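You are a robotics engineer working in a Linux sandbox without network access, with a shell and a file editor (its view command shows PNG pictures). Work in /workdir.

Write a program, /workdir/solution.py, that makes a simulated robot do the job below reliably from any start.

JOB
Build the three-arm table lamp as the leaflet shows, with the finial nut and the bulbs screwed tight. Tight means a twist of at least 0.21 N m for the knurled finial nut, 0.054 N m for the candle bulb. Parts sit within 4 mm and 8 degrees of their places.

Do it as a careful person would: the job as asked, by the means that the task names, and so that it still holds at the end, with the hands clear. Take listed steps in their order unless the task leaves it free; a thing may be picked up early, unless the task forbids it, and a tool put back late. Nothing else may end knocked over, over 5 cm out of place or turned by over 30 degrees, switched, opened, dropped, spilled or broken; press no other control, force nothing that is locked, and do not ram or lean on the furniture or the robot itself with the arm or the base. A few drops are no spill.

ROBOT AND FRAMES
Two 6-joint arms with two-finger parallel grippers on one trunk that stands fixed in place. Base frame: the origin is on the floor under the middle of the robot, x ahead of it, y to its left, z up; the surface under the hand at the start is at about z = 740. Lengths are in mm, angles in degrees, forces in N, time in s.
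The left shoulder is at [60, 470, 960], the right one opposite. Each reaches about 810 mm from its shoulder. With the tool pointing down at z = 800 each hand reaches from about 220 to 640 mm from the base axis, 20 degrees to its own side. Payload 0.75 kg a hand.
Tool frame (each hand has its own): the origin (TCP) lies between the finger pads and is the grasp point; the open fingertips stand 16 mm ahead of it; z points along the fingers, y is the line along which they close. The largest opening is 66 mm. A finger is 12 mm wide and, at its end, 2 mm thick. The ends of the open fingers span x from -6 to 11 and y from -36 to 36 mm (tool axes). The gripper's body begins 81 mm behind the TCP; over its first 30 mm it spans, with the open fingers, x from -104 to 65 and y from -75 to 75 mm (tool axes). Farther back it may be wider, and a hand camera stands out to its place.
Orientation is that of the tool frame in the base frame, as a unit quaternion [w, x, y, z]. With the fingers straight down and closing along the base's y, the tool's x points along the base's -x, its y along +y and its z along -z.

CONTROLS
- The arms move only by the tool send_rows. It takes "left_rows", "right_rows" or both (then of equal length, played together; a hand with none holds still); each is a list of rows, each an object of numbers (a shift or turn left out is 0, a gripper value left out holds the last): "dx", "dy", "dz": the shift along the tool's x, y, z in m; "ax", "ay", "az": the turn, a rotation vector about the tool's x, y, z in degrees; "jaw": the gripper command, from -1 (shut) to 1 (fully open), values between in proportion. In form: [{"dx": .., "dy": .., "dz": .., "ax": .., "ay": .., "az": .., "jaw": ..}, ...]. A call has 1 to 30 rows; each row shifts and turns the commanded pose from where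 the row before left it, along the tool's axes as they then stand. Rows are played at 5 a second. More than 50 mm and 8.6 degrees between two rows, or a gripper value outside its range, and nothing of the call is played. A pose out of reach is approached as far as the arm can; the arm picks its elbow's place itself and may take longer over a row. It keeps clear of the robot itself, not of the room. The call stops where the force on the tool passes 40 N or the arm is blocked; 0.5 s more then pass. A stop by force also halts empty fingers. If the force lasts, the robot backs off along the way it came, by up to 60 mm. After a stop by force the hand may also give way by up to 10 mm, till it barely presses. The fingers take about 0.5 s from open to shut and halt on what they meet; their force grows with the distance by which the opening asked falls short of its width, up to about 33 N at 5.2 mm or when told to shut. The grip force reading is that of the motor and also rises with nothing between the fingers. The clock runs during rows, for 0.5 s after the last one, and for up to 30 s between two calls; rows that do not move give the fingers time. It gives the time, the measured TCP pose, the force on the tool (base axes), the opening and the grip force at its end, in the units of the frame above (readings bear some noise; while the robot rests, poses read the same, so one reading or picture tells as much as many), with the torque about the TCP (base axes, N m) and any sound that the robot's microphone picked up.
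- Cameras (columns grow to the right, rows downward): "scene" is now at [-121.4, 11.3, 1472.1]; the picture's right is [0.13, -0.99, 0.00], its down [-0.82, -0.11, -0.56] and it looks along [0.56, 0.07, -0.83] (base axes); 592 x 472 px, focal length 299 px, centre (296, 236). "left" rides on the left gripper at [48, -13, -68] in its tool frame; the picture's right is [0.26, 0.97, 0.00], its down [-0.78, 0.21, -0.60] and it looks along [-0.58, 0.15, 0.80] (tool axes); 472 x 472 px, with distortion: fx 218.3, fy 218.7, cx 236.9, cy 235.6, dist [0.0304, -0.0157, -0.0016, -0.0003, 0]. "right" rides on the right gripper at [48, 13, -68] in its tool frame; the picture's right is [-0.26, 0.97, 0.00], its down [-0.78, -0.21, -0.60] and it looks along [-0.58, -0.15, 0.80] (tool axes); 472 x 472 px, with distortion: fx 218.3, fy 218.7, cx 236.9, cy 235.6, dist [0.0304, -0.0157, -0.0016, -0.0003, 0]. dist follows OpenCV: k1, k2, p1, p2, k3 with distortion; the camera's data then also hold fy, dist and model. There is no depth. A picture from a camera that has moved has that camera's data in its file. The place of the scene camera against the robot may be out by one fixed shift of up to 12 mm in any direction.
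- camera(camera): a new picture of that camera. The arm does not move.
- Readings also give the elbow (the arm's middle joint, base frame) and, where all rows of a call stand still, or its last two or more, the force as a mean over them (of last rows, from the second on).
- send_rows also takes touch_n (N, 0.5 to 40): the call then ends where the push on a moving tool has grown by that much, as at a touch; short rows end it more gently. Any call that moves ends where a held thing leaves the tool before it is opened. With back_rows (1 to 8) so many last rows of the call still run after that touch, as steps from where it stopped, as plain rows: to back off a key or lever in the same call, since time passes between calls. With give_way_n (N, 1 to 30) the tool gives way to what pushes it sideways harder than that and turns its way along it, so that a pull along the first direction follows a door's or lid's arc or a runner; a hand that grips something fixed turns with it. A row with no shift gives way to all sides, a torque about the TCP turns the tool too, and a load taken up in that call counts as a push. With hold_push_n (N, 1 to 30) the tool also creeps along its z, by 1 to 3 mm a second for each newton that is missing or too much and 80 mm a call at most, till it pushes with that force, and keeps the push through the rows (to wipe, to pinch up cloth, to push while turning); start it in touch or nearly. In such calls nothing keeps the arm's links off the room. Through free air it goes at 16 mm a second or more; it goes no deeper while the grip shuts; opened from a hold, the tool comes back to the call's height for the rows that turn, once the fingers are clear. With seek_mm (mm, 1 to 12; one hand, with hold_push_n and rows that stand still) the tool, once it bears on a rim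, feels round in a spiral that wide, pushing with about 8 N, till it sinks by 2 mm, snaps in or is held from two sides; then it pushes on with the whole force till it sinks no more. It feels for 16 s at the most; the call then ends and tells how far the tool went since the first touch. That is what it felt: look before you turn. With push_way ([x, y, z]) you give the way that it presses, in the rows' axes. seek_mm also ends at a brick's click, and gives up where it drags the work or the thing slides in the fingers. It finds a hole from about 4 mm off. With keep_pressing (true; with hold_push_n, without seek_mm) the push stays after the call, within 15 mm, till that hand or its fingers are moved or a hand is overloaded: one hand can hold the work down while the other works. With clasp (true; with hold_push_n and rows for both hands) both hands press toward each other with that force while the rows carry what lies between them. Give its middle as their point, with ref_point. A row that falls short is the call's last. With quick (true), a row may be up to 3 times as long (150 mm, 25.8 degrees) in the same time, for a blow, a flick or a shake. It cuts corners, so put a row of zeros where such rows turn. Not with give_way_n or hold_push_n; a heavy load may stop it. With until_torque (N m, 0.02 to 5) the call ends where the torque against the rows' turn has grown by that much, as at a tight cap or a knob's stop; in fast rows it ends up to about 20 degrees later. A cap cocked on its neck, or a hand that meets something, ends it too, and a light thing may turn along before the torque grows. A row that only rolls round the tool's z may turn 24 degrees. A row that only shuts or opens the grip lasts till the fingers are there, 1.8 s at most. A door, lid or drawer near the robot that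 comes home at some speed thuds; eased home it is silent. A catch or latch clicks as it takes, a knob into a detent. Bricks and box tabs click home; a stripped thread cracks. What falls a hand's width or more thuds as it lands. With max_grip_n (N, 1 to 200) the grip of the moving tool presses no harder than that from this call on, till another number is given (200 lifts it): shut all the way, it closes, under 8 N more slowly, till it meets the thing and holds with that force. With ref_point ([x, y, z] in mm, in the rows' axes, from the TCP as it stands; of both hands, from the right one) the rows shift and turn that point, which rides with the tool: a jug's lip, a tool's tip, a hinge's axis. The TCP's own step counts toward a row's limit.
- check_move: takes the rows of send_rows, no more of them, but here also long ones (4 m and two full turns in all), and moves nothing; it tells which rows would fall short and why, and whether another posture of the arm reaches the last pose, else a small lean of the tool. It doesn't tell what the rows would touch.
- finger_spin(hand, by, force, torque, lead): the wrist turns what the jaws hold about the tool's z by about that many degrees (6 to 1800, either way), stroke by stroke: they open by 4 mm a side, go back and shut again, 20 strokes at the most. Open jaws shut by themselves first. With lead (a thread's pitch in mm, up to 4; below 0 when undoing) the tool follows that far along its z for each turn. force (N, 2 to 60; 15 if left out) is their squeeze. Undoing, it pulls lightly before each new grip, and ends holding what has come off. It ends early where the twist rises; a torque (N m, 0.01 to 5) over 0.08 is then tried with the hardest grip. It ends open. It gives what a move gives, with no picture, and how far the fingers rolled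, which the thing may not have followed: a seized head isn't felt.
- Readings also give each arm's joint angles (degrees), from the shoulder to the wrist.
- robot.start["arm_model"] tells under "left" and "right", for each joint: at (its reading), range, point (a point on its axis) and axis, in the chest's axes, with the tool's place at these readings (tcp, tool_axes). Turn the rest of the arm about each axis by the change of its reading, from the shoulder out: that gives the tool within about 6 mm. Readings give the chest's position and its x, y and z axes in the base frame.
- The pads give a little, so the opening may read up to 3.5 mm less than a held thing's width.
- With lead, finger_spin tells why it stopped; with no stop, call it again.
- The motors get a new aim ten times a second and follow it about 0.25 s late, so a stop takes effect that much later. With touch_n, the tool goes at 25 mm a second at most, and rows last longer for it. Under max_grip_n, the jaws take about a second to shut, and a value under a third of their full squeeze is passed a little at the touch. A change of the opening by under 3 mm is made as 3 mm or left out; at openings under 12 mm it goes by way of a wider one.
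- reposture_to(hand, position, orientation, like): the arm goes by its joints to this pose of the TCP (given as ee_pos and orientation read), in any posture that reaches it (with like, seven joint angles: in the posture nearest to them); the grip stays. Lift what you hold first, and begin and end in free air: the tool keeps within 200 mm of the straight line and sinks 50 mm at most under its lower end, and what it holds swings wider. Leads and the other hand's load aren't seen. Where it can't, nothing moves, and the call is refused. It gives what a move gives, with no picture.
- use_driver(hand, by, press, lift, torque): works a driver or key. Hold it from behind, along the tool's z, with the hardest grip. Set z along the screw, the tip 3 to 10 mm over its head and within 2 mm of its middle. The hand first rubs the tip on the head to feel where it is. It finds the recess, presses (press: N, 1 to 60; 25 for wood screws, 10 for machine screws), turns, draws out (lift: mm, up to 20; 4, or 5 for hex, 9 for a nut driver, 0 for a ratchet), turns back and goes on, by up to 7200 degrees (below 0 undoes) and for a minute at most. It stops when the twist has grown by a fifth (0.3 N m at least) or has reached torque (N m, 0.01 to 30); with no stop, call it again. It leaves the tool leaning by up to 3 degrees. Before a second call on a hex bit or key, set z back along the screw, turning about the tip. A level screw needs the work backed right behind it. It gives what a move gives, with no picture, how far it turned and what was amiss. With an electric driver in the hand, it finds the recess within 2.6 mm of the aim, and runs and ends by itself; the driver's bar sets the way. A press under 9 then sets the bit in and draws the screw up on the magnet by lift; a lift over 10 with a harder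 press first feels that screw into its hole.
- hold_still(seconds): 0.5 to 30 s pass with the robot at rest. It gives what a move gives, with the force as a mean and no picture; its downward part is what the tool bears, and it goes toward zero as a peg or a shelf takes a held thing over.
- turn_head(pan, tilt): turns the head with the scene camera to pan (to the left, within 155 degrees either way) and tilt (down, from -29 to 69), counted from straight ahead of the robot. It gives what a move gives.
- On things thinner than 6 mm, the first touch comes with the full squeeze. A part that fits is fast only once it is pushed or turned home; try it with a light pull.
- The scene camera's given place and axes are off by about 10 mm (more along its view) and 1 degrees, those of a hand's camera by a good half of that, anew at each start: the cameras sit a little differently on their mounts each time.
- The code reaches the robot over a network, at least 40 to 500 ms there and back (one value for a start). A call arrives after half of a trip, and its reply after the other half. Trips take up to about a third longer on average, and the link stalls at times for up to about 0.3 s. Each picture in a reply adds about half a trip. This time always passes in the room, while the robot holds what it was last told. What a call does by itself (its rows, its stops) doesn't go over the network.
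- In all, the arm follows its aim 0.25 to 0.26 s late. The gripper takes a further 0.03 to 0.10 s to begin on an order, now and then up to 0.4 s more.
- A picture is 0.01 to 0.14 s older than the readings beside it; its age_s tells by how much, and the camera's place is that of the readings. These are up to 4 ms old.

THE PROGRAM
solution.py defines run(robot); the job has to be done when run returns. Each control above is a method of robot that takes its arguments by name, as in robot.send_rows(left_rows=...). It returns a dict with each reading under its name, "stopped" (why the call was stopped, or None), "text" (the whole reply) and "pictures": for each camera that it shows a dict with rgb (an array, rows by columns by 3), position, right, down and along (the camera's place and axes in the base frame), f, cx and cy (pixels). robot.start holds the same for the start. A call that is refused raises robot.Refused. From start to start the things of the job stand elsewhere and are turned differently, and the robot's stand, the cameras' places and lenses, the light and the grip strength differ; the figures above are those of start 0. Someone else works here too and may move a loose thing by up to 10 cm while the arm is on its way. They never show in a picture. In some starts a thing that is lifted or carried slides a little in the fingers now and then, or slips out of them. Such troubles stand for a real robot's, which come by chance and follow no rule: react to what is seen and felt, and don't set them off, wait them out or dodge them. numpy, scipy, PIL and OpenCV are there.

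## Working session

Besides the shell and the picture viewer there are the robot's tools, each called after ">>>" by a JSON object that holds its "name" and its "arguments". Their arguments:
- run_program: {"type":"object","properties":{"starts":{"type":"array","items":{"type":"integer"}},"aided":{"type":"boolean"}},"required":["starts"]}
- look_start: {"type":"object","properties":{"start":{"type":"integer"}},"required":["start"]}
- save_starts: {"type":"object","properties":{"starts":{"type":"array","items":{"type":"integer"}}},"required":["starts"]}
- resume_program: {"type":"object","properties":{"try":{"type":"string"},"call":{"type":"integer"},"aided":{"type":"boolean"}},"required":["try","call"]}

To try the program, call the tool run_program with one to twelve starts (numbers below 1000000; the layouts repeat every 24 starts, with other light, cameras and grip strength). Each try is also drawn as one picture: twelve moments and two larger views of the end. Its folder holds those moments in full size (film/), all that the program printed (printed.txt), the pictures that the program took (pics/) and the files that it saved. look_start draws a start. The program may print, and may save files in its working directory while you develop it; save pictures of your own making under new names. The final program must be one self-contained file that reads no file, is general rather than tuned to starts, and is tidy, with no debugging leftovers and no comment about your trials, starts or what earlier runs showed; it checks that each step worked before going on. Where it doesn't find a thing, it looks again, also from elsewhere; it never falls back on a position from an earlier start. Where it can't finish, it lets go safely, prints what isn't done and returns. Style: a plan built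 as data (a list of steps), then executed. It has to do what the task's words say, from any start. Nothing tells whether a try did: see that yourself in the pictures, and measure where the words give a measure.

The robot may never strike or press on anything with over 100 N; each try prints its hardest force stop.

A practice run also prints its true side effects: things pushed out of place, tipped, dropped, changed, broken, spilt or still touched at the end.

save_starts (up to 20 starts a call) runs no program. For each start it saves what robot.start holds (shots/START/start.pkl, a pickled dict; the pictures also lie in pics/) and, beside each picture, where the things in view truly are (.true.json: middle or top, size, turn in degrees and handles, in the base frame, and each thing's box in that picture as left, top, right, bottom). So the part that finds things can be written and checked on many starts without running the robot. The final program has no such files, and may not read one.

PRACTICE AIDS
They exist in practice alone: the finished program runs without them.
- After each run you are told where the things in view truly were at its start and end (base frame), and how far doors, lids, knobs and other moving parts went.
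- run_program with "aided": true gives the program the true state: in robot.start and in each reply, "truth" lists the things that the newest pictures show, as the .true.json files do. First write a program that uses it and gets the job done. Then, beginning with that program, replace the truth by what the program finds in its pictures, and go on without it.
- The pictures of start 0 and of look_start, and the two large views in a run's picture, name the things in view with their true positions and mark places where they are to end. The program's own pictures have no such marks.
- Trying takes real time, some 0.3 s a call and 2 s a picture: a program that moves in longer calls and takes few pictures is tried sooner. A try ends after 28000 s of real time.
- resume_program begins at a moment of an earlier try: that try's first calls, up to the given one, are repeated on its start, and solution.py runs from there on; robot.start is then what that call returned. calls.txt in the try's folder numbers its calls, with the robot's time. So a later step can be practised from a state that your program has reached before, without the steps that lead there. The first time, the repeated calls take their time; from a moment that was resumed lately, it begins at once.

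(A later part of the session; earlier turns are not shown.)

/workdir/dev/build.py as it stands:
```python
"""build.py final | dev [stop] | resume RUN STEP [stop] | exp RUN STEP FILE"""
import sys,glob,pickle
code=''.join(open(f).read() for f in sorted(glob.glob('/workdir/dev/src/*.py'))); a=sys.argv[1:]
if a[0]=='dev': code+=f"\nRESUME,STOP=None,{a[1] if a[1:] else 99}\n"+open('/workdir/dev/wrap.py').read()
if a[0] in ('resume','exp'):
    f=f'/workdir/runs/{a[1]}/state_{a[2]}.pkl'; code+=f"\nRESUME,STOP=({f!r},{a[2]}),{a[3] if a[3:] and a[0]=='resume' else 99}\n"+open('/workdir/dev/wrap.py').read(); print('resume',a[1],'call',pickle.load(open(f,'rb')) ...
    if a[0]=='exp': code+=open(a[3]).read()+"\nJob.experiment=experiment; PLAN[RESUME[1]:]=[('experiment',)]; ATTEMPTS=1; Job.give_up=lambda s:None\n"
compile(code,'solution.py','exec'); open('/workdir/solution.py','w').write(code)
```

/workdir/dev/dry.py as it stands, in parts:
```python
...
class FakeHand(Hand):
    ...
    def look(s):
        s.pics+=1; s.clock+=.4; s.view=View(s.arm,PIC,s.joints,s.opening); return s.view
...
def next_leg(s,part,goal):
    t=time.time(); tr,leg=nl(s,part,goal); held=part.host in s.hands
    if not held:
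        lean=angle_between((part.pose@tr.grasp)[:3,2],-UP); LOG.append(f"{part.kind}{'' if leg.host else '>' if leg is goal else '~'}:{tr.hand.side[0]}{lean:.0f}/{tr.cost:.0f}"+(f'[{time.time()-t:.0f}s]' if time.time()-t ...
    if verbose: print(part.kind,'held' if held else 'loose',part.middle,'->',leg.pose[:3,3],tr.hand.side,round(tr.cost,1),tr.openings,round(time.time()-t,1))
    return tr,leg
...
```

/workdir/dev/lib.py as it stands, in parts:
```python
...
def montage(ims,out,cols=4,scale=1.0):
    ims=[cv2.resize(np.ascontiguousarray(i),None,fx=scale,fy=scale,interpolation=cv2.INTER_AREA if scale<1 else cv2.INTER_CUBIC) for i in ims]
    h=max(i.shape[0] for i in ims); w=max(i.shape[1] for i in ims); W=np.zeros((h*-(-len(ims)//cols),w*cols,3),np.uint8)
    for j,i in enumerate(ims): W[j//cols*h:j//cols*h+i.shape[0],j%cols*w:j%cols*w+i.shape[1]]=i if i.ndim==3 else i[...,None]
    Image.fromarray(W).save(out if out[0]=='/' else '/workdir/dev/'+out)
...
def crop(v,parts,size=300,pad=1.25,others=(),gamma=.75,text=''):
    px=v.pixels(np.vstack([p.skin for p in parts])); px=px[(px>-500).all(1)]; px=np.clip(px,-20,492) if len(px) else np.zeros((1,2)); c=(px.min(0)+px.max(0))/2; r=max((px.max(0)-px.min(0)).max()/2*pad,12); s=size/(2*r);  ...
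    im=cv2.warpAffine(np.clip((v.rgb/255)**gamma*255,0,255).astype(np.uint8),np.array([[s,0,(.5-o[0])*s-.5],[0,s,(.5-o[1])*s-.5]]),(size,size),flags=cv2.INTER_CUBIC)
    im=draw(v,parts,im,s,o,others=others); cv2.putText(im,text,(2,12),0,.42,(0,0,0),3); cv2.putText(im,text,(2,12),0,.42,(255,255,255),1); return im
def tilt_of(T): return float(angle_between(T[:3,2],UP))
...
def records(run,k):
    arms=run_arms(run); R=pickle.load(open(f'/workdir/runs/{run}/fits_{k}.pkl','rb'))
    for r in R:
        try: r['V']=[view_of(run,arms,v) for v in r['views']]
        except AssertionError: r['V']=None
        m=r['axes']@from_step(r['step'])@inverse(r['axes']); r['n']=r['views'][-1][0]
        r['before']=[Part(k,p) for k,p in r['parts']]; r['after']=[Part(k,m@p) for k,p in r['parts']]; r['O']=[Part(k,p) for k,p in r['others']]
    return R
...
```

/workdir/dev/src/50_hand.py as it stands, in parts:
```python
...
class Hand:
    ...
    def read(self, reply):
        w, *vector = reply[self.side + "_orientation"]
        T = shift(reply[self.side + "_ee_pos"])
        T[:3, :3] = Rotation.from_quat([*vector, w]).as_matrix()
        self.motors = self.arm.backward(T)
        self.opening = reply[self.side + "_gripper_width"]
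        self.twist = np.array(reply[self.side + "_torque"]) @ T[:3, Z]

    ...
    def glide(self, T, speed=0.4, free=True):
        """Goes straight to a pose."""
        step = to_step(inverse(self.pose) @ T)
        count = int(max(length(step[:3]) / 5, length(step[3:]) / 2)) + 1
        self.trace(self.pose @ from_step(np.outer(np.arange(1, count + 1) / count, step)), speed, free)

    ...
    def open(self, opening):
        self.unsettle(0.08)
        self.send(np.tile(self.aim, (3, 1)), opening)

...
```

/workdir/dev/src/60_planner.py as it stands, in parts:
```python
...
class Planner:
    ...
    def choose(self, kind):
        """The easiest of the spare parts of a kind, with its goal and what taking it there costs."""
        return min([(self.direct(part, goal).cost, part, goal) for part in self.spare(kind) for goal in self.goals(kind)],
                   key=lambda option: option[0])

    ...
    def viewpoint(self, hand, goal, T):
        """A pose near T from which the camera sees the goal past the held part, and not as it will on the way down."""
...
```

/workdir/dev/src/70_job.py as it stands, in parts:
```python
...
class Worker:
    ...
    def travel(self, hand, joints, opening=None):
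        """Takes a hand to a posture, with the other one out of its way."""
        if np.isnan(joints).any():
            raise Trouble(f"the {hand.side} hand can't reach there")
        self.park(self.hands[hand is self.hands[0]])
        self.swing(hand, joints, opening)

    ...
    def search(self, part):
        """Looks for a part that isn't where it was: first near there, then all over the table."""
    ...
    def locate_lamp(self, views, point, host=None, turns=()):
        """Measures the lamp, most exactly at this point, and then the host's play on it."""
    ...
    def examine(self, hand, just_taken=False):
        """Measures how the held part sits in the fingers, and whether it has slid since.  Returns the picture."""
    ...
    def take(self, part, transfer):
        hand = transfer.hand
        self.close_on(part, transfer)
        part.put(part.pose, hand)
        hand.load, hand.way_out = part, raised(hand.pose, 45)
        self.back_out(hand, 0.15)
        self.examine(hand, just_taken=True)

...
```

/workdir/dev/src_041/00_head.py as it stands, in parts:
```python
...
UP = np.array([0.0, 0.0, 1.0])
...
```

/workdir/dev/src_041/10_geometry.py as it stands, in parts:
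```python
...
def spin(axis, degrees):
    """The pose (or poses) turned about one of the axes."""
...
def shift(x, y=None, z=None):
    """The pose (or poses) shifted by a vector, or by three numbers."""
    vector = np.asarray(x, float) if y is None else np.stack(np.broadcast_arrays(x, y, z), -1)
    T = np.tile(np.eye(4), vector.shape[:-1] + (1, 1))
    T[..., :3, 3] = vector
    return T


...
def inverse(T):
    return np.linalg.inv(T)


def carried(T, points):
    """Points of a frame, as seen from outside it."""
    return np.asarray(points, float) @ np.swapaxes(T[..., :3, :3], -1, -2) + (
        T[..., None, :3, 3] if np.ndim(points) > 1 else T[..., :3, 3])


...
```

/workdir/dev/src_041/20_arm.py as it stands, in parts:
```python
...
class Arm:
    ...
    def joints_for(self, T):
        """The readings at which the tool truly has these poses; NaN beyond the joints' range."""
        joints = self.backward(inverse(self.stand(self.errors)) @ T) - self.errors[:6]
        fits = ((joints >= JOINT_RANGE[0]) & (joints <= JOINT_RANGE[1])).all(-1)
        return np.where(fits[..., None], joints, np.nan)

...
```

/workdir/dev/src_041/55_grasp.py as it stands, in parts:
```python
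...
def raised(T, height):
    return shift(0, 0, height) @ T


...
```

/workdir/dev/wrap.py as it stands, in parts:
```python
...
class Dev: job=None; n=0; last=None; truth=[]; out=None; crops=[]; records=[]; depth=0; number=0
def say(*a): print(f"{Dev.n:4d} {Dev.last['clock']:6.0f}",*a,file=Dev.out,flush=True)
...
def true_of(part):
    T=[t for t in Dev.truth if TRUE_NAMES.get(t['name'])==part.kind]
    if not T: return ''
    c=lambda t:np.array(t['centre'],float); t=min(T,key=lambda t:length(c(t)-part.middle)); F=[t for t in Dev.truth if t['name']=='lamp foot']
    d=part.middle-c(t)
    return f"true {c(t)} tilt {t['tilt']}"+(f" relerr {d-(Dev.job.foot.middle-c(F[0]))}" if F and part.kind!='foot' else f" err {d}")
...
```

```bash
cd /workdir; cat > dev/lg.sh <<'E'
#!/bin/bash
# lg.sh RUN from to
awk -v a=$2 -v b=$3 '$1>=a && $1<=b' /workdir/runs/$1/log.txt | sed -E 's/ +/ /g; s/\[ /[/g; s/ [0-9.]+s$//; s/locate_lamp foot/lamp/; s/ n [0-9]+ true/ T/; s/glide (l|r)[a-z]+/g\1/; s/\.0([] ])/\1/g' | cut -d' ' -f2,4- | cut -c1-170
E
chmod +x dev/lg.sh; for s in 0 3 5 6; do echo == $s; grep -E "STEP|TROUBLE|SEARCH|FOUND|plan" runs/044_start$s/log.txt | sed -E 's/ +/ /g' | grep -v " held " | cut -c1-150; done; dev/lg.sh 044_start5 74 125
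```

```text
== 0
 0 0 STEP 0 survey cpu 0
 48 118 STEP 1 mount stem cpu 26
 48 118 plan stem loose [ 376.9 -164.9 768.5] -> [522.3 -42.3 785.1] right lean 45 camera down cost 5 [56.0 56.0]
 76 210 STEP 2 mount bead cpu 28
 76 210 plan bead loose [407.7 26.2 764.5] -> [521.8 -42.0 821.6] right lean 22 camera down cost 3 [55.5 55.5]
 133 324 STEP 3 draw_foot cpu 31
 133 324 plan cover loose [381.7 -37.5 755.2] -> [365.0 60.0 749.0] left lean 15 camera up cost 11 [63.0 63.0]
 170 426 STEP 4 make_room cpu 35
 170 426 plan nut loose [599.3 110.4 765.6] -> [455.0 -30.0 749.0] left lean 38 camera down cost 12 [44.0 44.0]
 191 482 TROUBLE the nut isn't where it was
 191 482 SEARCH nut [455.9 -34.8 765.2]
 252 650 TROUBLE the nut isn't to be found
 252 650 SEARCH nut [455.9 -34.8 765.2]
 312 814 TROUBLE the nut isn't to be found
 312 814 STEP 10 (stop)
== 3
 0 0 STEP 0 survey cpu 0
 48 100 STEP 1 mount stem cpu 27
 48 100 plan stem loose [ 406.1 -160.4 766.7] -> [537.0 -40.9 784.9] right lean 45 camera down cost 5 [56.0 56.0]
 58 151 SEARCH stem [ 405.3 -162.2 809.2]
 69 175 FOUND stem [ 356.8 -140.2 769.4] [-0.9 -0.5 -0.0] true [ 354.0 -143.0 770.0] tilt 90 relerr [-0.4 -1.3 -0.5]
 69 175 plan stem loose [ 356.8 -140.2 769.4] -> [537.0 -40.9 784.9] right lean 75 camera down cost 6 [56.0 56.0]
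 107 252 STEP 2 mount bead cpu 34
 107 252 plan bead loose [397.9 45.8 764.4] -> [537.0 -40.6 821.1] right lean 30 camera down cost 4 [55.5 55.5]
 155 333 STEP 3 draw_foot cpu 37
 155 333 plan cover loose [396.8 -31.4 756.2] -> [435.0 230.0 749.0] left lean 15 camera up cost 9 [63.0 63.0]
 218 465 STEP 4 make_room cpu 42
 218 465 plan sleeve loose [ 540.6 -147.2 763.1] -> [ 365.0 -160.0 749.0] right lean 8 camera up cost 1 [45.0 45.0]
 237 500 plan nut loose [628.4 93.5 765.7] -> [365.0 50.0 749.0] left lean 38 camera down cost 13 [44.0 44.0]
 258 549 plan nut loose [366.3 48.8 765.5] -> [ 545.0 -320.0 749.0] right lean 15 camera down cost 8 [44.0 44.0]
 268 574 SEARCH nut [365.3 48.2 808.2]
 280 607 FOUND nut [367.1 46.7 765.6] [-0.0 -0.0 1.0] 
 280 607 plan nut loose [367.1 46.7 765.6] -> [ 455.0 -240.0 749.0] right lean 15 camera up cost 9 [44.0 44.0]
 301 660 STEP 5 mount hub cpu 58
 301 660 plan hub loose [448.6 109.7 761.2] -> [403.9 -62.1 850.4] left lean 22 camera up cost 3 [66.0 66.0]
 329 716 STEP 6 mount arm 1 cpu 60
 329 716 plan arm loose [ 498.9 -253.0 801.5] -> [418.6 -72.7 877.8] right lean 0 camera down cost 6 [27.0 27.0]
 356 770 STEP 7 mount arm 2 cpu 63
 356 770 plan arm loose [ 404.1 -251.8 801.1] -> [406.0 -44.5 878.8] right lean 1 camera up cost 7 [27.0 27.0]
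 382 820 STEP 8 mount arm 3 cpu 66
 382 820 plan arm loose [ 594.2 -254.3 801.2] -> [388.2 -70.0 879.4] right lean 4 camera up cost 9 [27.0 27.0]
 408 874 STEP 9 face_arms cpu 71
 408 874 STEP 10 (stop)
== 5
 0 0 STEP 0 survey cpu 0
 48 94 STEP 1 mount stem cpu 27
 48 94 plan stem loose [338.7 68.5 766.9] -> [521.5 -48.8 785.1] right lean 45 camera down cost 5 [56.0 56.0]
 76 172 STEP 2 mount bead cpu 29
 76 172 plan bead loose [411.2 30.5 764.7] -> [522.2 -48.5 821.7] right lean 22 camera down cost 3 [55.5 55.5]
 150 282 TROUBLE the bead won't go on
 225 392 TROUBLE the bead won't go on
 295 493 TROUBLE the bead won't go on
 295 493 STEP 10 (stop)
== 6
 0 0 STEP 0 survey cpu 0
 48 106 STEP 1 mount stem cpu 27
 48 106 plan stem loose [ 596.6 -169.8 766.7] -> [512.7 -57.6 785.0] right lean 45 camera down cost 35 [48.0 56.0]
 76 192 STEP 2 mount bead cpu 29
 76 192 plan bead loose [595.9 107.8 764.0] -> [512.9 -57.6 821.0] left lean 37 camera down cost 5 [55.5 55.5]
 104 252 STEP 3 draw_foot cpu 32
 104 252 plan cover loose [372.5 -52.1 755.9] -> [355.0 60.0 749.0] right lean 15 camera up cost 9 [63.0 63.0]
 166 386 STEP 4 make_room cpu 36
 166 386 plan sleeve loose [610.8 -14.8 763.0] -> [415.0 130.0 749.0] right lean 45 camera down cost 14 [45.0 45.0]
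 185 425 plan sleeve loose [ 429.6 -224.1 763.4] -> [ 435.0 -260.0 749.0] right lean 0 camera down cost 1 [45.0 45.0]
 206 473 plan nut loose [592.7 51.8 765.9] -> [465.0 -50.0 749.0] left lean 38 camera down cost 13 [44.0 44.0]
 226 521 STEP 5 mount hub cpu 50
 226 521 plan hub loose [445.6 53.1 761.9] -> [ 387.9 -130.6 850.7] right lean 30 camera down cost 4 [66.0 66.0]
 254 580 STEP 6 mount arm 1 cpu 51
 254 580 plan arm loose [ 481.5 -270.4 801.0] -> [ 375.3 -143.6 878.6] right lean 0 camera up cost 6 [27.0 27.0]
 280 631 STEP 7 mount arm 2 cpu 54
 280 631 plan arm loose [ 576.6 -268.8 800.3] -> [ 404.7 -136.0 879.4] right lean 1 camera down cost 9 [27.0 27.0]
 305 680 STEP 8 mount arm 3 cpu 57
 305 680 plan arm loose [ 386.5 -272.2 800.8] -> [ 384.0 -113.9 878.6] right lean 23 camera up cost 11 [27.0 27.0]
 331 734 STEP 9 face_arms cpu 61
 331 734 STEP 10 (stop)
75 gr [485.8 -53.6 847.3] miss [-0.1 1.9 1.9] 0.3 F [4.6 4.4 -4.4] w 55.9
76 lamp [1.2 0.1 0.7 -0 -0.3 0] sup 0.58 T [514 -49 829] tilt 0 err [8.1 0.5 0.7]
76 confirm stem [0.9 0.6 -0.3 -0.2 0.3 -0] sup 0.34 T [514 -49 803] tilt 0 relerr [0.8 0.5 -0.3]
76 STEP 2 mount bead cpu 29
76 plan bead loose [411.2 30.5 764.7] -> [522.2 -48.5 821.7] right lean 22 camera down cost 3 [55.5 55.5]
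77 swing right 1 [389.7 22.1 832.7] [60 44 69 -17 53 50] miss [1.2 -0.1 -0.2]
78 locate bead [-0 -0.5 0.3 0 0 -0] sup 0.62 T [403 29 764] tilt 0 relerr [-0.1 0.4 -0.3]
79 gr [400.8 25.8 799.5] miss [-0 -0.3 -0.6] 0.6 F [-3.4 -6 2.1] w 55.9
80 locate bead [0.1 -0 0.7 0.1 -0 -0] sup 0.58 T [403 29 764] tilt 0 relerr [-0 0.4 0.1]
81 gr [407.9 28.6 781.5] miss [-0 -0 -0.5] 0.6 F [-3.7 -6.7 0.5] w 55.9
82 locate bead [-0.3 -0.4 0.9 0.1 -0.1 -0] sup 0.48 T [403 29 764] tilt 0 relerr [-0.4 0 0.2]
83 gr [411.3 28.6 773.9] miss [0.1 -1 1] 0.3 F [-4.3 -5.7 1.9] w 55.9
84 shut right F [-1.3 -3 2.6] w 39.5 33.2
85 gr [412.3 29.5 817.2] miss [-0 -0.8 -1.4] 0.3 F [0.7 0.6 -4.4] w 39.5
86 examine bead [0.4 0.2 -0.5 0.4 -1.3 -0.1] sup 0.28 T [404 29 808] tilt 0 relerr [-1.8 -0.4 0.2]
86 examine bead [0.2 0.2 -0.2 0.2 -0.7 -0.1] sup 0.28 T [404 29 808] tilt 0 relerr [-1.5 -0.3 0]
86 plan bead held [411 29.1 808.6] -> [522.2 -48.5 821.7] right lean 22 camera down cost 1 [0 55.5]
87 swing right 3 [543.9 -92 964.4] [40 41 48 -8 72 31] miss [-1.9 -0.1 -0.9]
88 examine bead [0.5 0.3 -0.4 0.2 -0.4 -0.1] sup 0.26 T [534 -94 954] tilt 1 relerr [-0.5 0.8 1]
88 lamp [-0.5 0.3 0 -0.2 -0.1 0] sup 0.70 T [514 -49 829] tilt 0 err [7.9 0.6 0]
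89 gr [525 -47.7 959.2] miss [1.6 -0.2 -1.6] 0.3 F [-8.6 -8 -2.9] w 39.5
90 gr [523.2 -48.3 946] miss [-0.2 -0.7 0.3] 0.3 F [11.7 11 0.6] w 39.5
91 examine bead [0.7 0.4 -0.7 0.3 -0.7 -0.1] sup 0.27 T [514 -49 937] tilt 0 relerr [-0.7 -0.1 0.9]
91 lamp [0.3 -0.1 0.7 -0.2 0 0] sup 0.68 T [514 -49 829] tilt 0 err [8 0.5 0.7]
92 gr [523.1 -48.1 939.1] miss [-0.5 -0.5 1.7] 0.2 F [7.4 8.5 0] w 39.5
93 examine bead [0.7 0.4 -0.8 0.3 -1.2 -0.1] sup 0.26 T [514 -49 929] tilt 0 relerr [-1.6 -0.2 1]
93 lamp [0 0.1 0.8 -0.2 0 0] sup 0.69 T [514 -49 829] tilt 0 err [8 0.6 0.8]
94 gr [525.3 -46.7 931.8] miss [1.6 0.8 4.8] 0.8 F [1.4 1.8 9.1] w 39.5
95 examine bead [-0.3 -0.1 0.4 -0.2 21.4 0.1] sup 0.31 T [515 -48 922] tilt 6 relerr [0.8 -0.5 0.3]
95 lamp [0.2 -0 0.6 -0.3 0 0] sup 0.69 T [514 -49 829] tilt 0 err [8.3 0.5 0.6]
96 gr [524.3 -47.5 955.6] miss [1 0.1 -1.1] 0.2 F [3.2 2.5 0.6] w 39.5
97 gr [520.4 -47 948] miss [-0.1 1.1 2] 0.3 F [4.6 6.3 -2] w 39.5
98 examine bead [0.4 0.4 -0.4 -0 0.3 0.1] sup 0.29 T [513 -47 938] tilt 14 relerr [-1.1 -0.5 0.7]
98 lamp [-0.5 -0.3 0.6 -0.1 -0 0] sup 0.67 T [514 -49 829] tilt 0 err [7.8 0.4 0.6]
99 gr [519.5 -47.8 938.6] miss [-0.4 0.5 1.6] 0.4 F [1.4 0.2 1.3] w 39.5
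100 examine bead [0.4 0.4 -0.4 0 0.2 0] sup 0.30 T [514 -49 929] tilt 15 relerr [-0.7 0.3 0.6]
100 lamp [0.2 0 0.9 -0.1 -0 0] sup 0.66 T [514 -49 829] tilt 0 err [8 0.4 0.9]
101 gr [520.8 -47.8 934.9] miss [0.6 0.6 8.2] 0.9 F [-5 -5.2 8.1] w 39.5
102 examine bead [0.9 0.5 -0.8 -0.2 -0.4 0.2] sup 0.32 T [515 -48 926] tilt 13 relerr [-1.5 0.5 -0.2]
102 lamp [-0 0.3 0.8 -0.1 -0 0] sup 0.67 T [514 -49 829] tilt 0 err [8 0.8 0.8]
103 gr [520.2 -47.7 956.9] miss [-0.4 0.3 -0.1] 0.3 F [0.5 0.7 -4.3] w 39.5
104 gr [522.4 -47.7 944.3] miss [0.5 0.2 -1.8] 0.1 F [0.1 1.4 2.1] w 39.5
105 examine bead [0.9 0.5 -0.8 -0.1 -0.3 0.1] sup 0.32 T [516 -49 935] tilt 12 relerr [-1.1 0.3 0.2]
105 lamp [0 -0.3 0.3 -0.1 -0.1 0] sup 0.67 T [514 -49 829] tilt 0 err [8.1 0.4 0.3]
106 gr [521.9 -48.2 936.6] miss [-0.1 -0 -0.1] 0.2 F [0.2 -0.4 1.8] w 39.5
107 examine bead [0.8 0.5 -0.6 -0 -0.4 0.1] sup 0.30 T [516 -49 927] tilt 12 relerr [-1.1 0.4 1]
107 lamp [0 0.2 0.9 -0.1 -0 0] sup 0.67 T [514 -49 829] tilt 0 err [8 0.7 0.9]
108 gr [523.3 -46.7 935.4] miss [1.4 1.3 8.7] 1.2 F [-0.5 0.9 7.5] w 39.5
109 examine bead [0.5 0.5 -0.5 0 0.5 0] sup 0.34 T [517 -47 926] tilt 10 relerr [-0.5 -0.2 0]
109 lamp [-0 -0.2 1 -0.1 -0.1 0] sup 0.67 T [514 -49 829] tilt 0 err [8 0.5 1]
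110 gr [519.3 -48.1 957] miss [-0.8 -0.1 -0.1] 0.2 F [0.9 0.2 -4.3] w 39.5
111 gr [518.5 -48.3 947.3] miss [0.2 0.1 0.9] 0.2 F [0.3 0.7 1.4] w 39.5
112 examine bead [0.5 0.4 -0.4 -0 0.2 0.1] sup 0.32 T [513 -49 938] tilt 9 relerr [-1.2 0.1 -0.1]
112 lamp [-0 0.1 0.8 -0.1 -0 0] sup 0.67 T [514 -49 829] tilt 0 err [8 0.6 0.8]
113 gr [518.8 -47.9 938.1] miss [0.5 0.4 1] 0.2 F [0.5 0.7 1.3] w 39.5
114 examine bead [0.6 0.4 -0.6 -0.1 0.6 0.1] sup 0.32 T [513 -49 928] tilt 9 relerr [-1.2 0.6 0.8]
114 lamp [0.1 0.1 0.6 -0.1 -0 0] sup 0.66 T [514 -49 829] tilt 0 err [8.1 0.7 0.6]
115 gr [518.9 -48.2 932.1] miss [0.5 -0.1 5.6] 0.4 F [-4.1 -2.8 7.5] w 39.5
116 examine bead [0.5 0.4 -0.5 -0 0.6 0.1] sup 0.32 T [512 -49 923] tilt 9 relerr [-0.1 0.3 0.3]
116 lamp [0.1 0.1 1 -0.2 -0 0] sup 0.67 T [514 -49 829] tilt 0 err [8.1 0.8 1]
117 gr [519.9 -48.4 957.8] miss [-0.3 -0 0.5] 0.3 F [2.4 3.8 -3.3] w 39.5
118 gr [519.8 -46.8 946.1] miss [-0.4 -0.5 -0.2] 0.5 F [0 0.9 2.6] w 39.5
119 examine bead [0.5 0.3 -0.5 -0.1 0.7 0.1] sup 0.34 T [514 -48 937] tilt 8 relerr [-0.9 0.1 -0.3]
119 lamp [-0.1 -0.3 0.6 -0.1 -0.1 0] sup 0.66 T [514 -49 829] tilt 0 err [8.1 0.6 0.6]
120 gr [520.1 -47.1 938.4] miss [0 -0.6 1.5] 0.1 F [-0.5 1.1 1.5] w 39.5
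121 examine bead [0.4 0.4 -0.4 -0.1 0.4 0.1] sup 0.32 T [514 -48 929] tilt 8 relerr [-0.7 0.5 0.4]
121 lamp [0.1 0.2 0.5 -0.1 -0.1 0] sup 0.65 T [514 -49 829] tilt 0 err [8.2 0.8 0.5]
122 gr [521.6 -45.6 934.5] miss [1.5 0.8 8.1] 0.8 F [-0.9 -0.8 8.6] w 39.5
123 examine bead [0.3 0.5 -0.4 -0 1.2 0.1] sup 0.31 T [515 -47 925] tilt 8 relerr [-0.1 0.4 0.5]
123 lamp [-0.1 -0.3 0.9 -0.1 -0 0] sup 0.67 T [514 -49 829] tilt 0 err [8 0.5 0.9]
124 gr [519.7 -48.4 956.2] miss [-0.6 -0.4 -1.2] 0.3 F [0.9 1.4 -3.9] w 39.5
125 gr [519.7 -49.1 947.2] miss [-0.6 0.8 0.9] 0.3 F [1 1.6 2.1] w 39.5
```

```bash
cd /workdir; cat > dev/ins.py <<'E'
import re,sys,numpy as np
np.set_printoptions(suppress=True,precision=1)
for run in sys.argv[2:]:
    L=open(f'/workdir/runs/{run}/log.txt').read().split('\n'); g=None; out=[]; print('==',run)
    vec=lambda s:np.array(s.replace('-',' -').split(),float)
    for i,l in enumerate(L):
        if ' glide ' in l: g=l
        m=re.search(r'examine (\w+) \[(.*?)\] sup (\S+) n \d+ true \[(.*?)\] tilt (\d+) relerr \[(.*?)\]',l)
        if m and m[1] in sys.argv[1].split(',') and 'locate_lamp' in L[i+1]:
            f=re.search(r'true \[(.*?)\]',L[i+1]); d=vec(m[4])-vec(f[1]); gm=re.search(r'miss \[(.*?)\].*F \[(.*?)\]',g)
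            if length:=np.hypot(*d[:2])<12: print(l[:4],m[1],'rel',d.astype(int),'tilt',m[5],'fit',vec(m[2])[[0,2,4]],m[3],'err',vec(m[6]),'miss',vec(gm[1]),'Fz',vec(gm[2])[2])
E
python3 dev/ins.py stem,hub 044_start{0,3,5,6} | cut -c1-150; python3 dev/ins.py bead 044_start{0,3,6} | cut -c1-150
```

```text
== 044_start0
  64 stem rel [  1  -2 113] tilt 5 fit [-0.1  0.2  0.2] 0.34 err [-0.2  2.1 -0.9] miss [ 0.9 -0.3  1.5] Fz 1.4
  66 stem rel [ -1  -2 103] tilt 5 fit [-0.1  0.1  0.1] 0.36 err [0.5 2.2 0. ] miss [-0.5  0.2  0.8] Fz 1.0
  68 stem rel [-1 -2 92] tilt 5 fit [-0.1  0.1  0.2] 0.37 err [ 0.5  2.1 -0.3] miss [-0.8  0.3  0.1] Fz 1.6
  70 stem rel [ 0 -1 80] tilt 5 fit [-0.1  0.1  0.2] 0.34 err [-0.   2.1 -0.5] miss [-0.2  1.   3.9] Fz 2.4
  72 stem rel [ -1   0 -26] tilt 1 fit [-0.2 -1.2 -0.1] 0.31 err [0.8 0.3 0.7] miss [-0.5  1.5  2.9] Fz 2.3
== 044_start3
  86 stem rel [  0   1 113] tilt 2 fit [-0.1  0.3 -0.1] 0.33 err [ 0.6 -0.2  0.6] miss [0.5 0.5 2.3] Fz 1.6
  88 stem rel [  1   1 103] tilt 2 fit [-0.2  0.4 -0.1] 0.34 err [ 0.3 -0.9  0.3] miss [ 1.2 -0.7  1.3] Fz 1.7
  90 stem rel [ 0  0 91] tilt 2 fit [-0.2  0.5 -0.2] 0.33 err [ 0.5 -0.5  1.1] miss [ 0.1 -0.9  0.3] Fz 1.5
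  92 stem rel [ 1  1 85] tilt 0 fit [-1.6  1.5 -0.1] 0.26 err [ 2.  -0.8  0.9] miss [ 1.2 -0.2  8.8] Fz 6.7
  95 stem rel [  0   2 113] tilt 1 fit [-1.7  1.6 -0.4] 0.29 err [ 2.3 -1.4  0.8] miss [0.7 0.1 1.4] Fz 0.0
  97 stem rel [ -2   0 100] tilt 2 fit [-0.   0.   0.2] 0.30 err [ 1.9 -0.   1.6] miss [ 0.1 -0.3 -0.4] Fz 2.3
  99 stem rel [ 0  0 93] tilt 1 fit [ 0.1 -0.3 -0.1] 0.29 err [ 1.8 -0.4  1.6] miss [ 2.  -1.1  3. ] Fz 1.8
 101 stem rel [ 0  0 79] tilt 1 fit [ 0.2 -0.3 -0.2] 0.33 err [ 1.7 -0.8  0.9] miss [ 2.6 -1.   4. ] Fz 2.1
 103 stem rel [  1   1 -26] tilt 1 fit [ 0.4 -0.6  0.6] 0.24 err [ 0.9 -1.4  0.8] miss [ 2.8 -0.8  4.3] Fz 6.1
 317 hub rel [  2   0 102] tilt 1 fit [-0.1  0.1 -0.7] 0.63 err [-0.5  0.7  0.6] miss [ 1.2 -0.  -2.8] Fz -1.1
 319 hub rel [ 1 -1 96] tilt 2 fit [-0.1  0.1 -0.5] 0.61 err [-0.8  0.9  0.4] miss [ 0.3 -0.5 -0.4] Fz 0.4
 321 hub rel [ 1 -1 87] tilt 1 fit [-0.1  0.1  0.1] 0.59 err [-0.6  0.3  1.5] miss [ 0.1 -0.6  2. ] Fz -1.0
 323 hub rel [ 0  0 69] tilt 2 fit [-0.1  0.1 -0. ] 0.68 err [-0.1 -0.3  0.9] miss [-0.4 -0.1 -0.6] Fz -0.4
 325 hub rel [ 0 -1 35] tilt 1 fit [-0.1  0.2  0.2] 0.64 err [0.4 0.2 1.1] miss [-0.1 -0.6  4.8] Fz 10.9
== 044_start5
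  64 stem rel [ -1  -2 113] tilt 1 fit [-0.   0.1  0.1] 0.35 err [1.1 0.9 0.5] miss [ 0.8 -1.   2.8] Fz 2.4
  66 stem rel [ -1   0 103] tilt 1 fit [-0.1  0.  -0.1] 0.32 err [ 2.  -0.1  0.5] miss [ 1.1 -0.4  1.9] Fz 0.9
  68 stem rel [-1  0 91] tilt 1 fit [-0.1  0.1 -0. ] 0.31 err [ 1.3 -0.2  0.5] miss [ 0.5  0.2 -0.3] Fz 1.8
  70 stem rel [-1  0 77] tilt 1 fit [-0.   0.1 -0. ] 0.33 err [ 1.2  0.2 -0.2] miss [-0.  -0.   0.9] Fz 1.8
  72 stem rel [  1   1 -26] tilt 0 fit [-0.2 -0.   0.4] 0.28 err [-0.1 -0.1  0.7] miss [1.7 0.8 3.6] Fz 6.4
== 044_start6
  64 stem rel [ -3   0 114] tilt 4 fit [-0.2  0.2 -0.1] 0.45 err [ 1.5 -1.2 -1.1] miss [-0.6 -0.3  2.9] Fz 2.2
  66 stem rel [ -2   1 104] tilt 4 fit [-0.1  0.2  0. ] 0.45 err [ 1.7 -0.4 -0.8] miss [-0.3  0.4  0.8] Fz 1.5
  68 stem rel [-1  0 93] tilt 4 fit [-0.1  0.1 -0. ] 0.46 err [ 1.2 -0.6 -0.8] miss [0.2 0.4 0.7] Fz 2.1
  70 stem rel [ 0  0 76] tilt 4 fit [-0.2  0.2 -0.1] 0.47 err [ 0.6  0.  -0.8] miss [ 0.3 -0.2 -0.7] Fz 1.1
  72 stem rel [  0   0 -26] tilt 1 fit [ 0.  -1.  -0.3] 0.36 err [-0.3  0.5  1. ] miss [1.  0.6 3.5] Fz 3.8
 242 hub rel [ -1   1 104] tilt 1 fit [-0.2  0.3 -0.1] 0.39 err [ 0.7 -1.   0.9] miss [-0.5  0.4 -1. ] Fz 0.5
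 244 hub rel [ 0  1 99] tilt 1 fit [-0.2  0.4 -0.1] 0.37 err [ 0.5 -1.   0.6] miss [0.3 0.7 3.1] Fz -1.1
 246 hub rel [-1  0 85] tilt 1 fit [-0.2  0.3 -0.1] 0.36 err [ 1.2 -0.8  0.4] miss [-0.1 -0.4 -0.8] Fz 1.4
 248 hub rel [-1  0 70] tilt 1 fit [-0.1  0.3 -0. ] 0.37 err [ 1.4 -0.6  0.3] miss [ 0.  -0.6 -0.6] Fz 0.3
 250 hub rel [-1  0 35] tilt 0 fit [-0.1  0.3 -0.7] 0.39 err [ 1.4 -0.7 -0.2] miss [ 0.6 -0.1  3.5] Fz 6.0
== 044_start0
  91 bead rel [  2   1 116] tilt 1 fit [ 0.  -0.6 -1.6] 0.28 err [-1.2 -0.3  1.3] miss [1.1 1.3 9.1] Fz -0.3
  93 bead rel [  0   1 100] tilt 0 fit [ 0.6 -1.1 -1. ] 0.27 err [-1.  -1.7  2.1] miss [-0.9 -0.1  2.6] Fz -1.9
  95 bead rel [ 0  1 94] tilt 0 fit [ 0.6 -1.2 -0.7] 0.26 err [-0.8 -1.4  1.1] miss [-0.2  0.9  5.5] Fz 7.5
  98 bead rel [  1   0 109] tilt 0 fit [ 0.3 -0.9 -0.7] 0.26 err [-1.1 -0.6  0.7] miss [ 0.3 -0.5  1.2] Fz 0.8
 100 bead rel [  1   1 101] tilt 0 fit [ 0.5 -1.1 -0.4] 0.28 err [-1.4 -1.3  1.9] miss [-0.1  0.5  3.2] Fz 0.0
 102 bead rel [ 1  2 94] tilt 3 fit [ 0.6 -1.2  1.8] 0.27 err [-0.4 -1.2  1.4] miss [1.1 1.8 5.7] Fz 7.5
 105 bead rel [  1   2 109] tilt 3 fit [ 0.4 -1.   1.7] 0.29 err [-0.4 -0.6  1.2] miss [-0.1  0.4  1.2] Fz 1.3
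 107 bead rel [  2   2 101] tilt 3 fit [ 0.6 -1.2  1.8] 0.28 err [-0.9 -1.3  1.7] miss [ 0.7 -0.   3.2] Fz 1.0
 109 bead rel [ 0  2 89] tilt 9 fit [ 0.3 -0.9  3. ] 0.20 err [-0.6 -0.9  1.1] miss [-1.4 -0.2  0.7] Fz 0.4
 111 bead rel [ 1  1 83] tilt 8 fit [ 0.3 -1.   2.3] 0.21 err [-1.  -0.7  0.5] miss [0.2 1.1 9.6] Fz 12.9
 114 bead rel [  0  -1 106] tilt 9 fit [ 0.2 -0.8  2.8] 0.24 err [-1.6 -0.3  1.3] miss [-0.3  0.7 -1.4] Fz 0.9
 116 bead rel [ 0 -1 99] tilt 9 fit [ 0.1 -0.7  2.9] 0.22 err [-1.  -0.6  0.5] miss [-0.1  0.  -0. ] Fz 0.7
 118 bead rel [ 0  1 94] tilt 8 fit [ 0.3 -0.8  3.5] 0.23 err [-0.6 -1.3  1.5] miss [0.4 2.3 5.7] Fz 1.5
 121 bead rel [  0   1 105] tilt 5 fit [ 0.2 -0.2  3.1] 0.25 err [-1.3 -1.   1.7] miss [ 0.3 -0.6 -1.2] Fz 0.2
 123 bead rel [-1  1 97] tilt 2 fit [ 0.  -0.1 -0. ] 0.27 err [-1.1 -0.8  1.1] miss [-0.2 -0.5 -0.7] Fz -0.8
 125 bead rel [ 0  2 90] tilt 6 fit [-0.1  0.2  4.4] 0.25 err [-0.4 -1.2  1.9] miss [0.5 0.  3. ] Fz 1.6
 127 bead rel [ 1  1 74] tilt 3 fit [ 0.1 -0.1  0.8] 0.22 err [-1.1 -1.5  0.4] miss [ 0.1 -0.   1.5] Fz 1.3
 129 bead rel [1 1 7] tilt 0 fit [ 0.2 -0.4 -1.5] 0.22 err [-1.2 -2.4  1.2] miss [-0.3 -0.8  4.3] Fz 6.9
== 044_start3
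 122 bead rel [  2   0 107] tilt 1 fit [0.2 0.2 1.1] 0.27 err [-2.1 -0.6  0.7] miss [-0.1 -0.1 -0. ] Fz 1.0
 124 bead rel [ 2  1 97] tilt 1 fit [0.3 0.2 1.3] 0.28 err [-1.9 -0.7  1. ] miss [ 0.4 -0.3 -0.7] Fz 1.8
 126 bead rel [ 4  2 93] tilt 9 fit [0.1 0.1 3.5] 0.22 err [-1.5 -0.7  1.3] miss [2.2 1.2 5.8] Fz 9.8
 129 bead rel [  2   1 106] tilt 6 fit [-0.4  0.5  2.4] 0.23 err [-2.  -0.9  0.3] miss [-0.1 -0.  -1.4] Fz -0.9
 131 bead rel [ 2  0 98] tilt 6 fit [-0.1  0.3  4. ] 0.23 err [-1.8 -0.3  1.5] miss [-0.  -0.2  0.8] Fz 2.3
 133 bead rel [ 2  1 93] tilt 2 fit [0.1 0.  2. ] 0.27 err [-2.  -0.9  1. ] miss [0.1 0.3 5.1] Fz 1.7
 136 bead rel [  5   0 106] tilt 2 fit [-0.1  0.1  1. ] 0.25 err [-2.5 -0.9  0.3] miss [ 0.6 -1.3 -1.4] Fz -0.8
 138 bead rel [ 5  0 98] tilt 2 fit [0.1 0.1 2.1] 0.24 err [-2.3 -0.6  1.1] miss [ 0.8 -0.3  0.2] Fz 3.0
 140 bead rel [ 7  2 95] tilt 3 fit [-0.3  0.3  2.6] 0.26 err [-1.9 -1.2  0.3] miss [2.6 0.6 7. ] Fz 8.6
 143 bead rel [  1   0 111] tilt 5 fit [-0.  0.  3.] 0.24 err [-2.3  0.1  0.4] miss [0.5 0.3 3. ] Fz 0.1
 145 bead rel [ 0  1 98] tilt 4 fit [-0.2  0.3  2.9] 0.27 err [-1.6 -0.5  0.7] miss [-0.1  0.6  0.1] Fz 2.5
 147 bead rel [ 1  0 88] tilt 5 fit [-0.2  0.3  3.1] 0.27 err [-2.  -0.5  0.9] miss [ 0.3 -0.3  0.5] Fz 2.6
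 149 bead rel [ 1  1 73] tilt 2 fit [0.1 0.  1. ] 0.24 err [-2.  -1.2  0.8] miss [-0.5 -0.2  0.3] Fz -1.0
 151 bead rel [0 0 7] tilt 0 fit [ 0.3 -0.5 -1. ] 0.25 err [-1.1  0.1  0.5] miss [-0.7  0.1  4.2] Fz 8.1
== 044_start6
  92 bead rel [ -1   2 117] tilt 10 fit [-0.3  0.4  0.6] 0.21 err [ 1.4 -1.6 -1.5] miss [0.3 0.7 7.8] Fz 1.7
  94 bead rel [ -1   0 103] tilt 9 fit [-0.3  0.4  0.6] 0.21 err [ 1.3 -0.9 -1.8] miss [-0.2 -0.3  2.2] Fz 2.3
  96 bead rel [-2  1 91] tilt 9 fit [ 0.7 -2.8 -0.4] 0.21 err [-0.8  0.4 -1.5] miss [-0.7  0.2 -0.7] Fz 0.0
  98 bead rel [-1  0 83] tilt 9 fit [-0.4  0.1  0.3] 0.20 err [ 2.1 -1.  -2.2] miss [ 0.6 -1.   7.9] Fz 9.1
 100 bead rel [ 1  0 10] tilt 2 fit [-1.4  1.8  0.3] 0.30 err [ 3.4 -1.5 -2.9] miss [ 2.7 -0.2  3.6] Fz 2.7
```

```bash
cd /workdir/dev; cat > exp/peck.py <<'E'
KIND='bead'
def experiment(job):
    _,part,goal=job.planner.choose(KIND); job.take(part,job.planner.next_leg(part,goal)[0]); tr,leg=job.planner.next_leg(part,goal); goal=replace(leg,seat=leg.seat@spin(Z,tr.spin)); hand=tr.hand
    at=lambda height,aim=(0,0,0):shift(aim)@raised(goal.pose,height)@inverse(part.seat)
    views=[]
    def measure():
        views.append(job.examine(hand)); job.locate_lamp(views[:1]+views[1:][-1:],carried(goal.pose,UP*goal.entry),goal.host)
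    job.travel(hand,hand.arm.joints_for(job.planner.viewpoint(hand,goal,at(goal.entry+32)))); measure(); hand.glide(at(goal.entry+28)); hand.glide(at(goal.entry+12)); measure()
    rec=[]; off=lambda:(part.pose-raised(goal.pose,goal.entry))[:3,3]; F=lambda:np.array(Dev.last[hand.side+'_wrist_force'])
    G=sorted(itertools.product(np.arange(-2,2.1,1),repeat=2),key=lambda a:np.hypot(*a))[:21]
    for k,a in enumerate(G+G[:13]):
        aim=(*a,0); hand.glide(at(goal.entry+7,aim)); hand.glide(at(goal.entry+2,aim)); o0,f0=off(),F()
        hand.glide(at(goal.entry-3,aim),.15,free=False); o1,f1=off(),F()
        hand.glide(at(goal.entry+5,aim)); o2=off()
        t=''
        if k%3==2: hand.look(); t=true_of(part)
        say('PECK',np.array(a),o0,o1,f0[2],f1[2],o2,t)
E
python3 build.py exp 044_start5 2 exp/peck.py
```

```text
resume 044_start5 call 76
```

>>> {"name": "resume_program", "arguments": {"try": "044_start5", "call": 76, "aided": true}}

```text
start 5: the program ran to its end; ended at 456 s after 162 calls; force stops 0; side effects: lamp ball is still touched; picture: runs/045_start5/film.png
truly, at the start (base frame, mm): lamp foot middle [513.0, -50.0, 829.0], turned -90.0 degrees; brass stem middle [331.0, 67.0, 767.0], turned 105.0 degrees; china bead middle [403.0, 29.0, 764.0], turned -135.0 degrees; lamp hub middle [423.0, 100.0, 762.0], turned -90.0 degrees; hub cover middle [363.0, -51.0, 756.0], turned 178.0 degrees; lamp arm middle [383.0, -262.0, 800.0], turned -90.0 degrees; drip pan middle [393.0, 188.0, 755.0], turned -90.0 degrees; candle sleeve middle [499.0, 56.0, 763.0], turned 23.0 degrees; tulip shade middle [363.0, 295.0, 783.0], turned -62.0 degrees; lamp arm middle [478.0, -262.0, 800.0], turned -90.0 degrees; drip pan middle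 [488.0, 188.0, 755.0], turned -90.0 degrees; candle sleeve middle [611.0, -18.0, 763.0], turned 32.0 degrees; tulip shade middle [564.0, 387.0, 767.0], turned -173.0 degrees; lamp arm middle [573.0, -262.0, 800.0], turned -90.0 degrees; drip pan middle [583.0, 188.0, 755.0], turned -90.0 degrees; candle sleeve middle [533.0, -150.0, 763.0], turned 121.0 degrees
truly, at the end (base frame, mm): lamp foot middle [514.0, -49.0, 829.0], turned -90.0 degrees; brass stem middle [514.0, -49.0, 803.0], turned 95.0 degrees; china bead middle [517.0, -49.0, 929.0], turned -142.0 degrees; lamp hub middle [423.0, 100.0, 762.0], turned -90.0 degrees; hub cover middle [363.0, -51.0, 756.0], turned 178.0 degrees; lamp arm middle [383.0, -262.0, 800.0], turned -90.0 degrees; drip pan middle [393.0, 188.0, 755.0], turned -90.0 degrees; candle sleeve middle [499.0, 56.0, 763.0], turned 23.0 degrees; tulip shade middle [363.0, 295.0, 783.0], turned -62.0 degrees; lamp arm middle [478.0, -262.0, 800.0], turned -90.0 degrees; drip pan middle [488.0, 188.0, 755.0], turned -90.0 degrees; candle sleeve middle [611.0, -18.0, 763.0], turned 32.0 degrees; tulip shade middle [564.0, 387.0, 767.0], turned -173.0 degrees; lamp arm middle [573.0, -262.0, 800.0], turned -90.0 degrees; drip pan middle [583.0, 188.0, 755.0], turned -90.0 degrees; candle sleeve middle [533.0, -150.0, 763.0], turned 121.0 degrees
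The lamp is built.
```

```bash
cd /workdir; grep -E "PECK|Trace|Error" runs/045_start5/log.txt | cut -c17-
```

```text
 [0.0 0.0] [ 0.4 -0.8  1.1] [ 0.4 -0.4 -1.4] 1.2 1.7 [0.8 0.7 3.1] 
 [-1.0  0.0] [-0.6  0.3  4.8] [-0.2  0.2 -1.3] -1.0 6.9 [-0.9  0.5  4.8] 
 [ 0.0 -1.0] [ 0.3 -1.7  3.6] [-0.0 -1.0 -3.0] 0.6 -0.2 [ 0.6 -0.9  5.7] true [515.0 -49.0 930.0] tilt 0 relerr [-0.2 -1.2 -0.3]
 [0.0 1.0] [0.2 0.4 1.2] [ 0.5  0.2 -0.8] 1.0 8.2 [-0.7  1.9  2.1] 
 [1.0 0.0] [ 0.4 -0.1  0.6] [ 1.0  0.1 -1.5] 0.7 10.4 [ 1.2 -0.3  2.3] 
 [-1.0 -1.0] [-1.1 -0.9  2.0] [-0.6 -0.4  0.1] 1.2 0.9 [-0.0 -0.7  4.5] true [514.0 -49.0 929.0] tilt 2 relerr [-0.3 -0.4 -0.5]
 [-1.0  1.0] [-1.6  1.5  1.8] [ 0.2  1.2 -0.8] -0.7 5.3 [-1.3  1.2  3.0] 
 [ 1.0 -1.0] [ 1.3 -1.1  1.8] [ 1.0 -0.7 -1.7] 1.3 0.2 [ 2.1 -1.2  4.7] 
 [1.0 1.0] [1.2 1.3 3.8] [ 1.1  1.2 -0.1] -0.3 2.4 [1.4 1.0 5.4] true [516.0 -47.0 929.0] tilt 2 relerr [-0.2 -0.9  0.1]
 [-2.0  0.0] [-2.0  0.1  2.3] [-2.2 -0.1  0.2] -0.6 -0.6 [-2.2 -0.7  2.2] 
 [ 0.0 -2.0] [-0.5 -1.3 -1.6] [-0.3 -1.4 -3.2] 2.8 0.7 [ 0.8 -2.3  6.8] 
 [0.0 2.0] [0.1 2.3 4.2] [0.9 2.8 0.4] 2.0 6.5 [-0.6  2.6  5.3] true [514.0 -46.0 930.0] tilt 2 relerr [-0.8 -0.5 -0.5]
 [2.0 0.0] [ 2.2 -0.7  0.8] [ 1.7 -0.9 -0.8] -0.8 3.3 [ 2.4 -0.3  4.6] 
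 [-2.0 -1.0] [-1.9 -0.9  3.0] [-1.3 -1.2 -4.9] 0.3 2.6 [-1.5 -2.0  3.3] 
 [-2.0  1.0] [-2.1  1.5  4.1] [-2.0  2.9  0.4] 1.7 9.7 [-1.8  1.2  3.6] true [513.0 -47.0 928.0] tilt 2 relerr [-0.8 -0.8 -0.3]
 [-1.0 -2.0] [-1.0 -1.6  3.2] [-0.7 -1.5 -4.1] -0.5 0.2 [-0.7 -1.5  5.3] 
 [-1.0  2.0] [-0.4  1.1  1.8] [-1.0  1.8  0.2] 0.3 -1.2 [-2.5  2.4  6.7] 
 [ 1.0 -2.0] [ 1.9 -2.1  1.7] [ 0.9 -2.1 -0.7] 2.0 1.2 [ 0.1 -0.7  5.1] true [514.0 -49.0 929.0] tilt 2 relerr [ 0.0 -0.8 -0.0]
 [1.0 2.0] [1.4 2.2 5.0] [1.0 1.8 0.4] 0.6 1.6 [0.0 2.5 5.4] 
 [ 2.0 -1.0] [ 0.0 -1.3 -1.8] [ 0.6 -0.7 -1.9] -0.8 -1.9 [ 1.4 -1.4  4.2] 
 [2.0 1.0] [ 2.7 -0.1  3.3] [3.7 0.4 0.2] -0.2 6.1 [2.4 1.3 4.2] true [517.0 -47.0 928.0] tilt 2 relerr [-0.6 -0.5  0.1]
 [0.0 0.0] [-0.6 -0.2  1.3] [ 0.5 -0.9 -2.7] 0.6 0.0 [0.5 0.1 5.7] 
 [-1.0  0.0] [-0.5  0.0 -0.1] [-1.1 -0.1 -1.3] 1.1 -1.4 [-1.0  0.3  4.1] 
 [ 0.0 -1.0] [-0.5 -1.5  1.3] [-1.2 -1.3 -4.4] 0.4 -0.6 [ 0.5 -1.3  6.0] true [515.0 -50.0 930.0] tilt 2 relerr [-0.2 -0.2 -0.1]
 [0.0 1.0] [-1.2  1.1  0.7] [ 0.6 -0.3 -4.7] 0.1 -2.0 [-0.1  0.9  2.9] 
 [1.0 0.0] [ 0.2 -0.1 -0.4] [ 1.0  0.3 -0.3] 1.4 -2.7 [ 0.4 -0.3  1.1] 
 [-1.0 -1.0] [-0.2 -1.2  3.4] [-1.0 -0.5 -2.2] -1.0 0.4 [-0.8 -0.6  3.1] true [513.0 -49.0 927.0] tilt 2 relerr [ 0.0 -0.8  0.2]
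 [-1.0  1.0] [-1.3  1.5  4.5] [-0.6  0.1 -1.3] -0.3 2.0 [-0.8  1.3  6.0] 
 [ 1.0 -1.0] [ 0.4 -0.7  2.6] [ 0.5 -1.0 -3.0] -0.3 -0.1 [ 0.9 -1.9  3.5] 
 [1.0 1.0] [0.5 0.9 0.6] [ 1.6  1.5 -0.1] -2.1 3.4 [1.2 1.6 6.0] true [516.0 -47.0 930.0] tilt 3 relerr [-0.5 -0.4 -0.2]
 [-2.0  0.0] [-1.7  0.6  2.0] [-1.0  0.3 -0.8] -0.5 0.6 [-2.0  1.1  3.5] 
 [ 0.0 -2.0] [-0.3 -1.9  2.4] [-0.1 -2.0 -1.1] 0.5 0.3 [-0.4 -2.7  1.8] 
 [0.0 2.0] [-0.4  1.5  3.9] [ 0.5 -0.1 -3.0] 0.0 -0.8 [0.3 1.8 5.8] true [515.0 -46.0 930.0] tilt 3 relerr [-0.7 -1.0 -0.0]
 [2.0 0.0] [2.0 0.4 3.7] [ 2.8 -0.5 -0.5] 1.8 5.1 [ 2.1 -0.6  5.3] 
```

```bash
cd /workdir/dev; export OPENBLAS_NUM_THREADS=1; cat > t5.py <<'E'
from lib import *
ims=[]
for run,ns in (('044_start6',(86,92,96)),('044_start0',(91,114)),('044_start5',(91,95,100))):
    done=set()
    for r in records(run,2):
        if r['n'] in ns and r['parts'][0][0]=='bead' and r['V'] and r['n'] not in done:
            done.add(r['n']); P=r['before']; v=r['V'][-1]
            t=[t for t in r['truth'] if t['name']=='china bead'][0]
            print(run,r['n'],r['step'],round(r['support'],2),round(tilt_of(r['after'][0].pose),1),t['tilt'])
            ims.append(crop(v,r['after'],400,1.15,text=f"{r['n']} {r['support']:.2f} true {t['tilt']} fit {tilt_of(r['after'][0].pose):.0f}"))
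montage(ims,'a.png',4)
E
python3 t5.py
```

```text
044_start6 92 [-0.32 -0.16  0.37  0.05  0.62 -0.01] 0.21 0.7 10
044_start6 96 [ 0.7  -0.21 -2.82  0.03 -0.43  0.01] 0.21 0.2 9
044_start0 91 [ 0.04  0.09 -0.61 -0.12 -1.62  0.05] 0.28 2.3 1
044_start0 114 [ 0.24 -0.   -0.78 -0.01  2.76  0.  ] 0.24 3.3 9
044_start5 91 [ 0.69  0.36 -0.68  0.28 -0.67 -0.09] 0.27 0.3 0
044_start5 95 [-0.26 -0.14  0.41 -0.23 21.37  0.13] 0.31 21.1 6
044_start5 100 [ 0.4   0.38 -0.43  0.    0.23  0.03] 0.3 0.3 15
```

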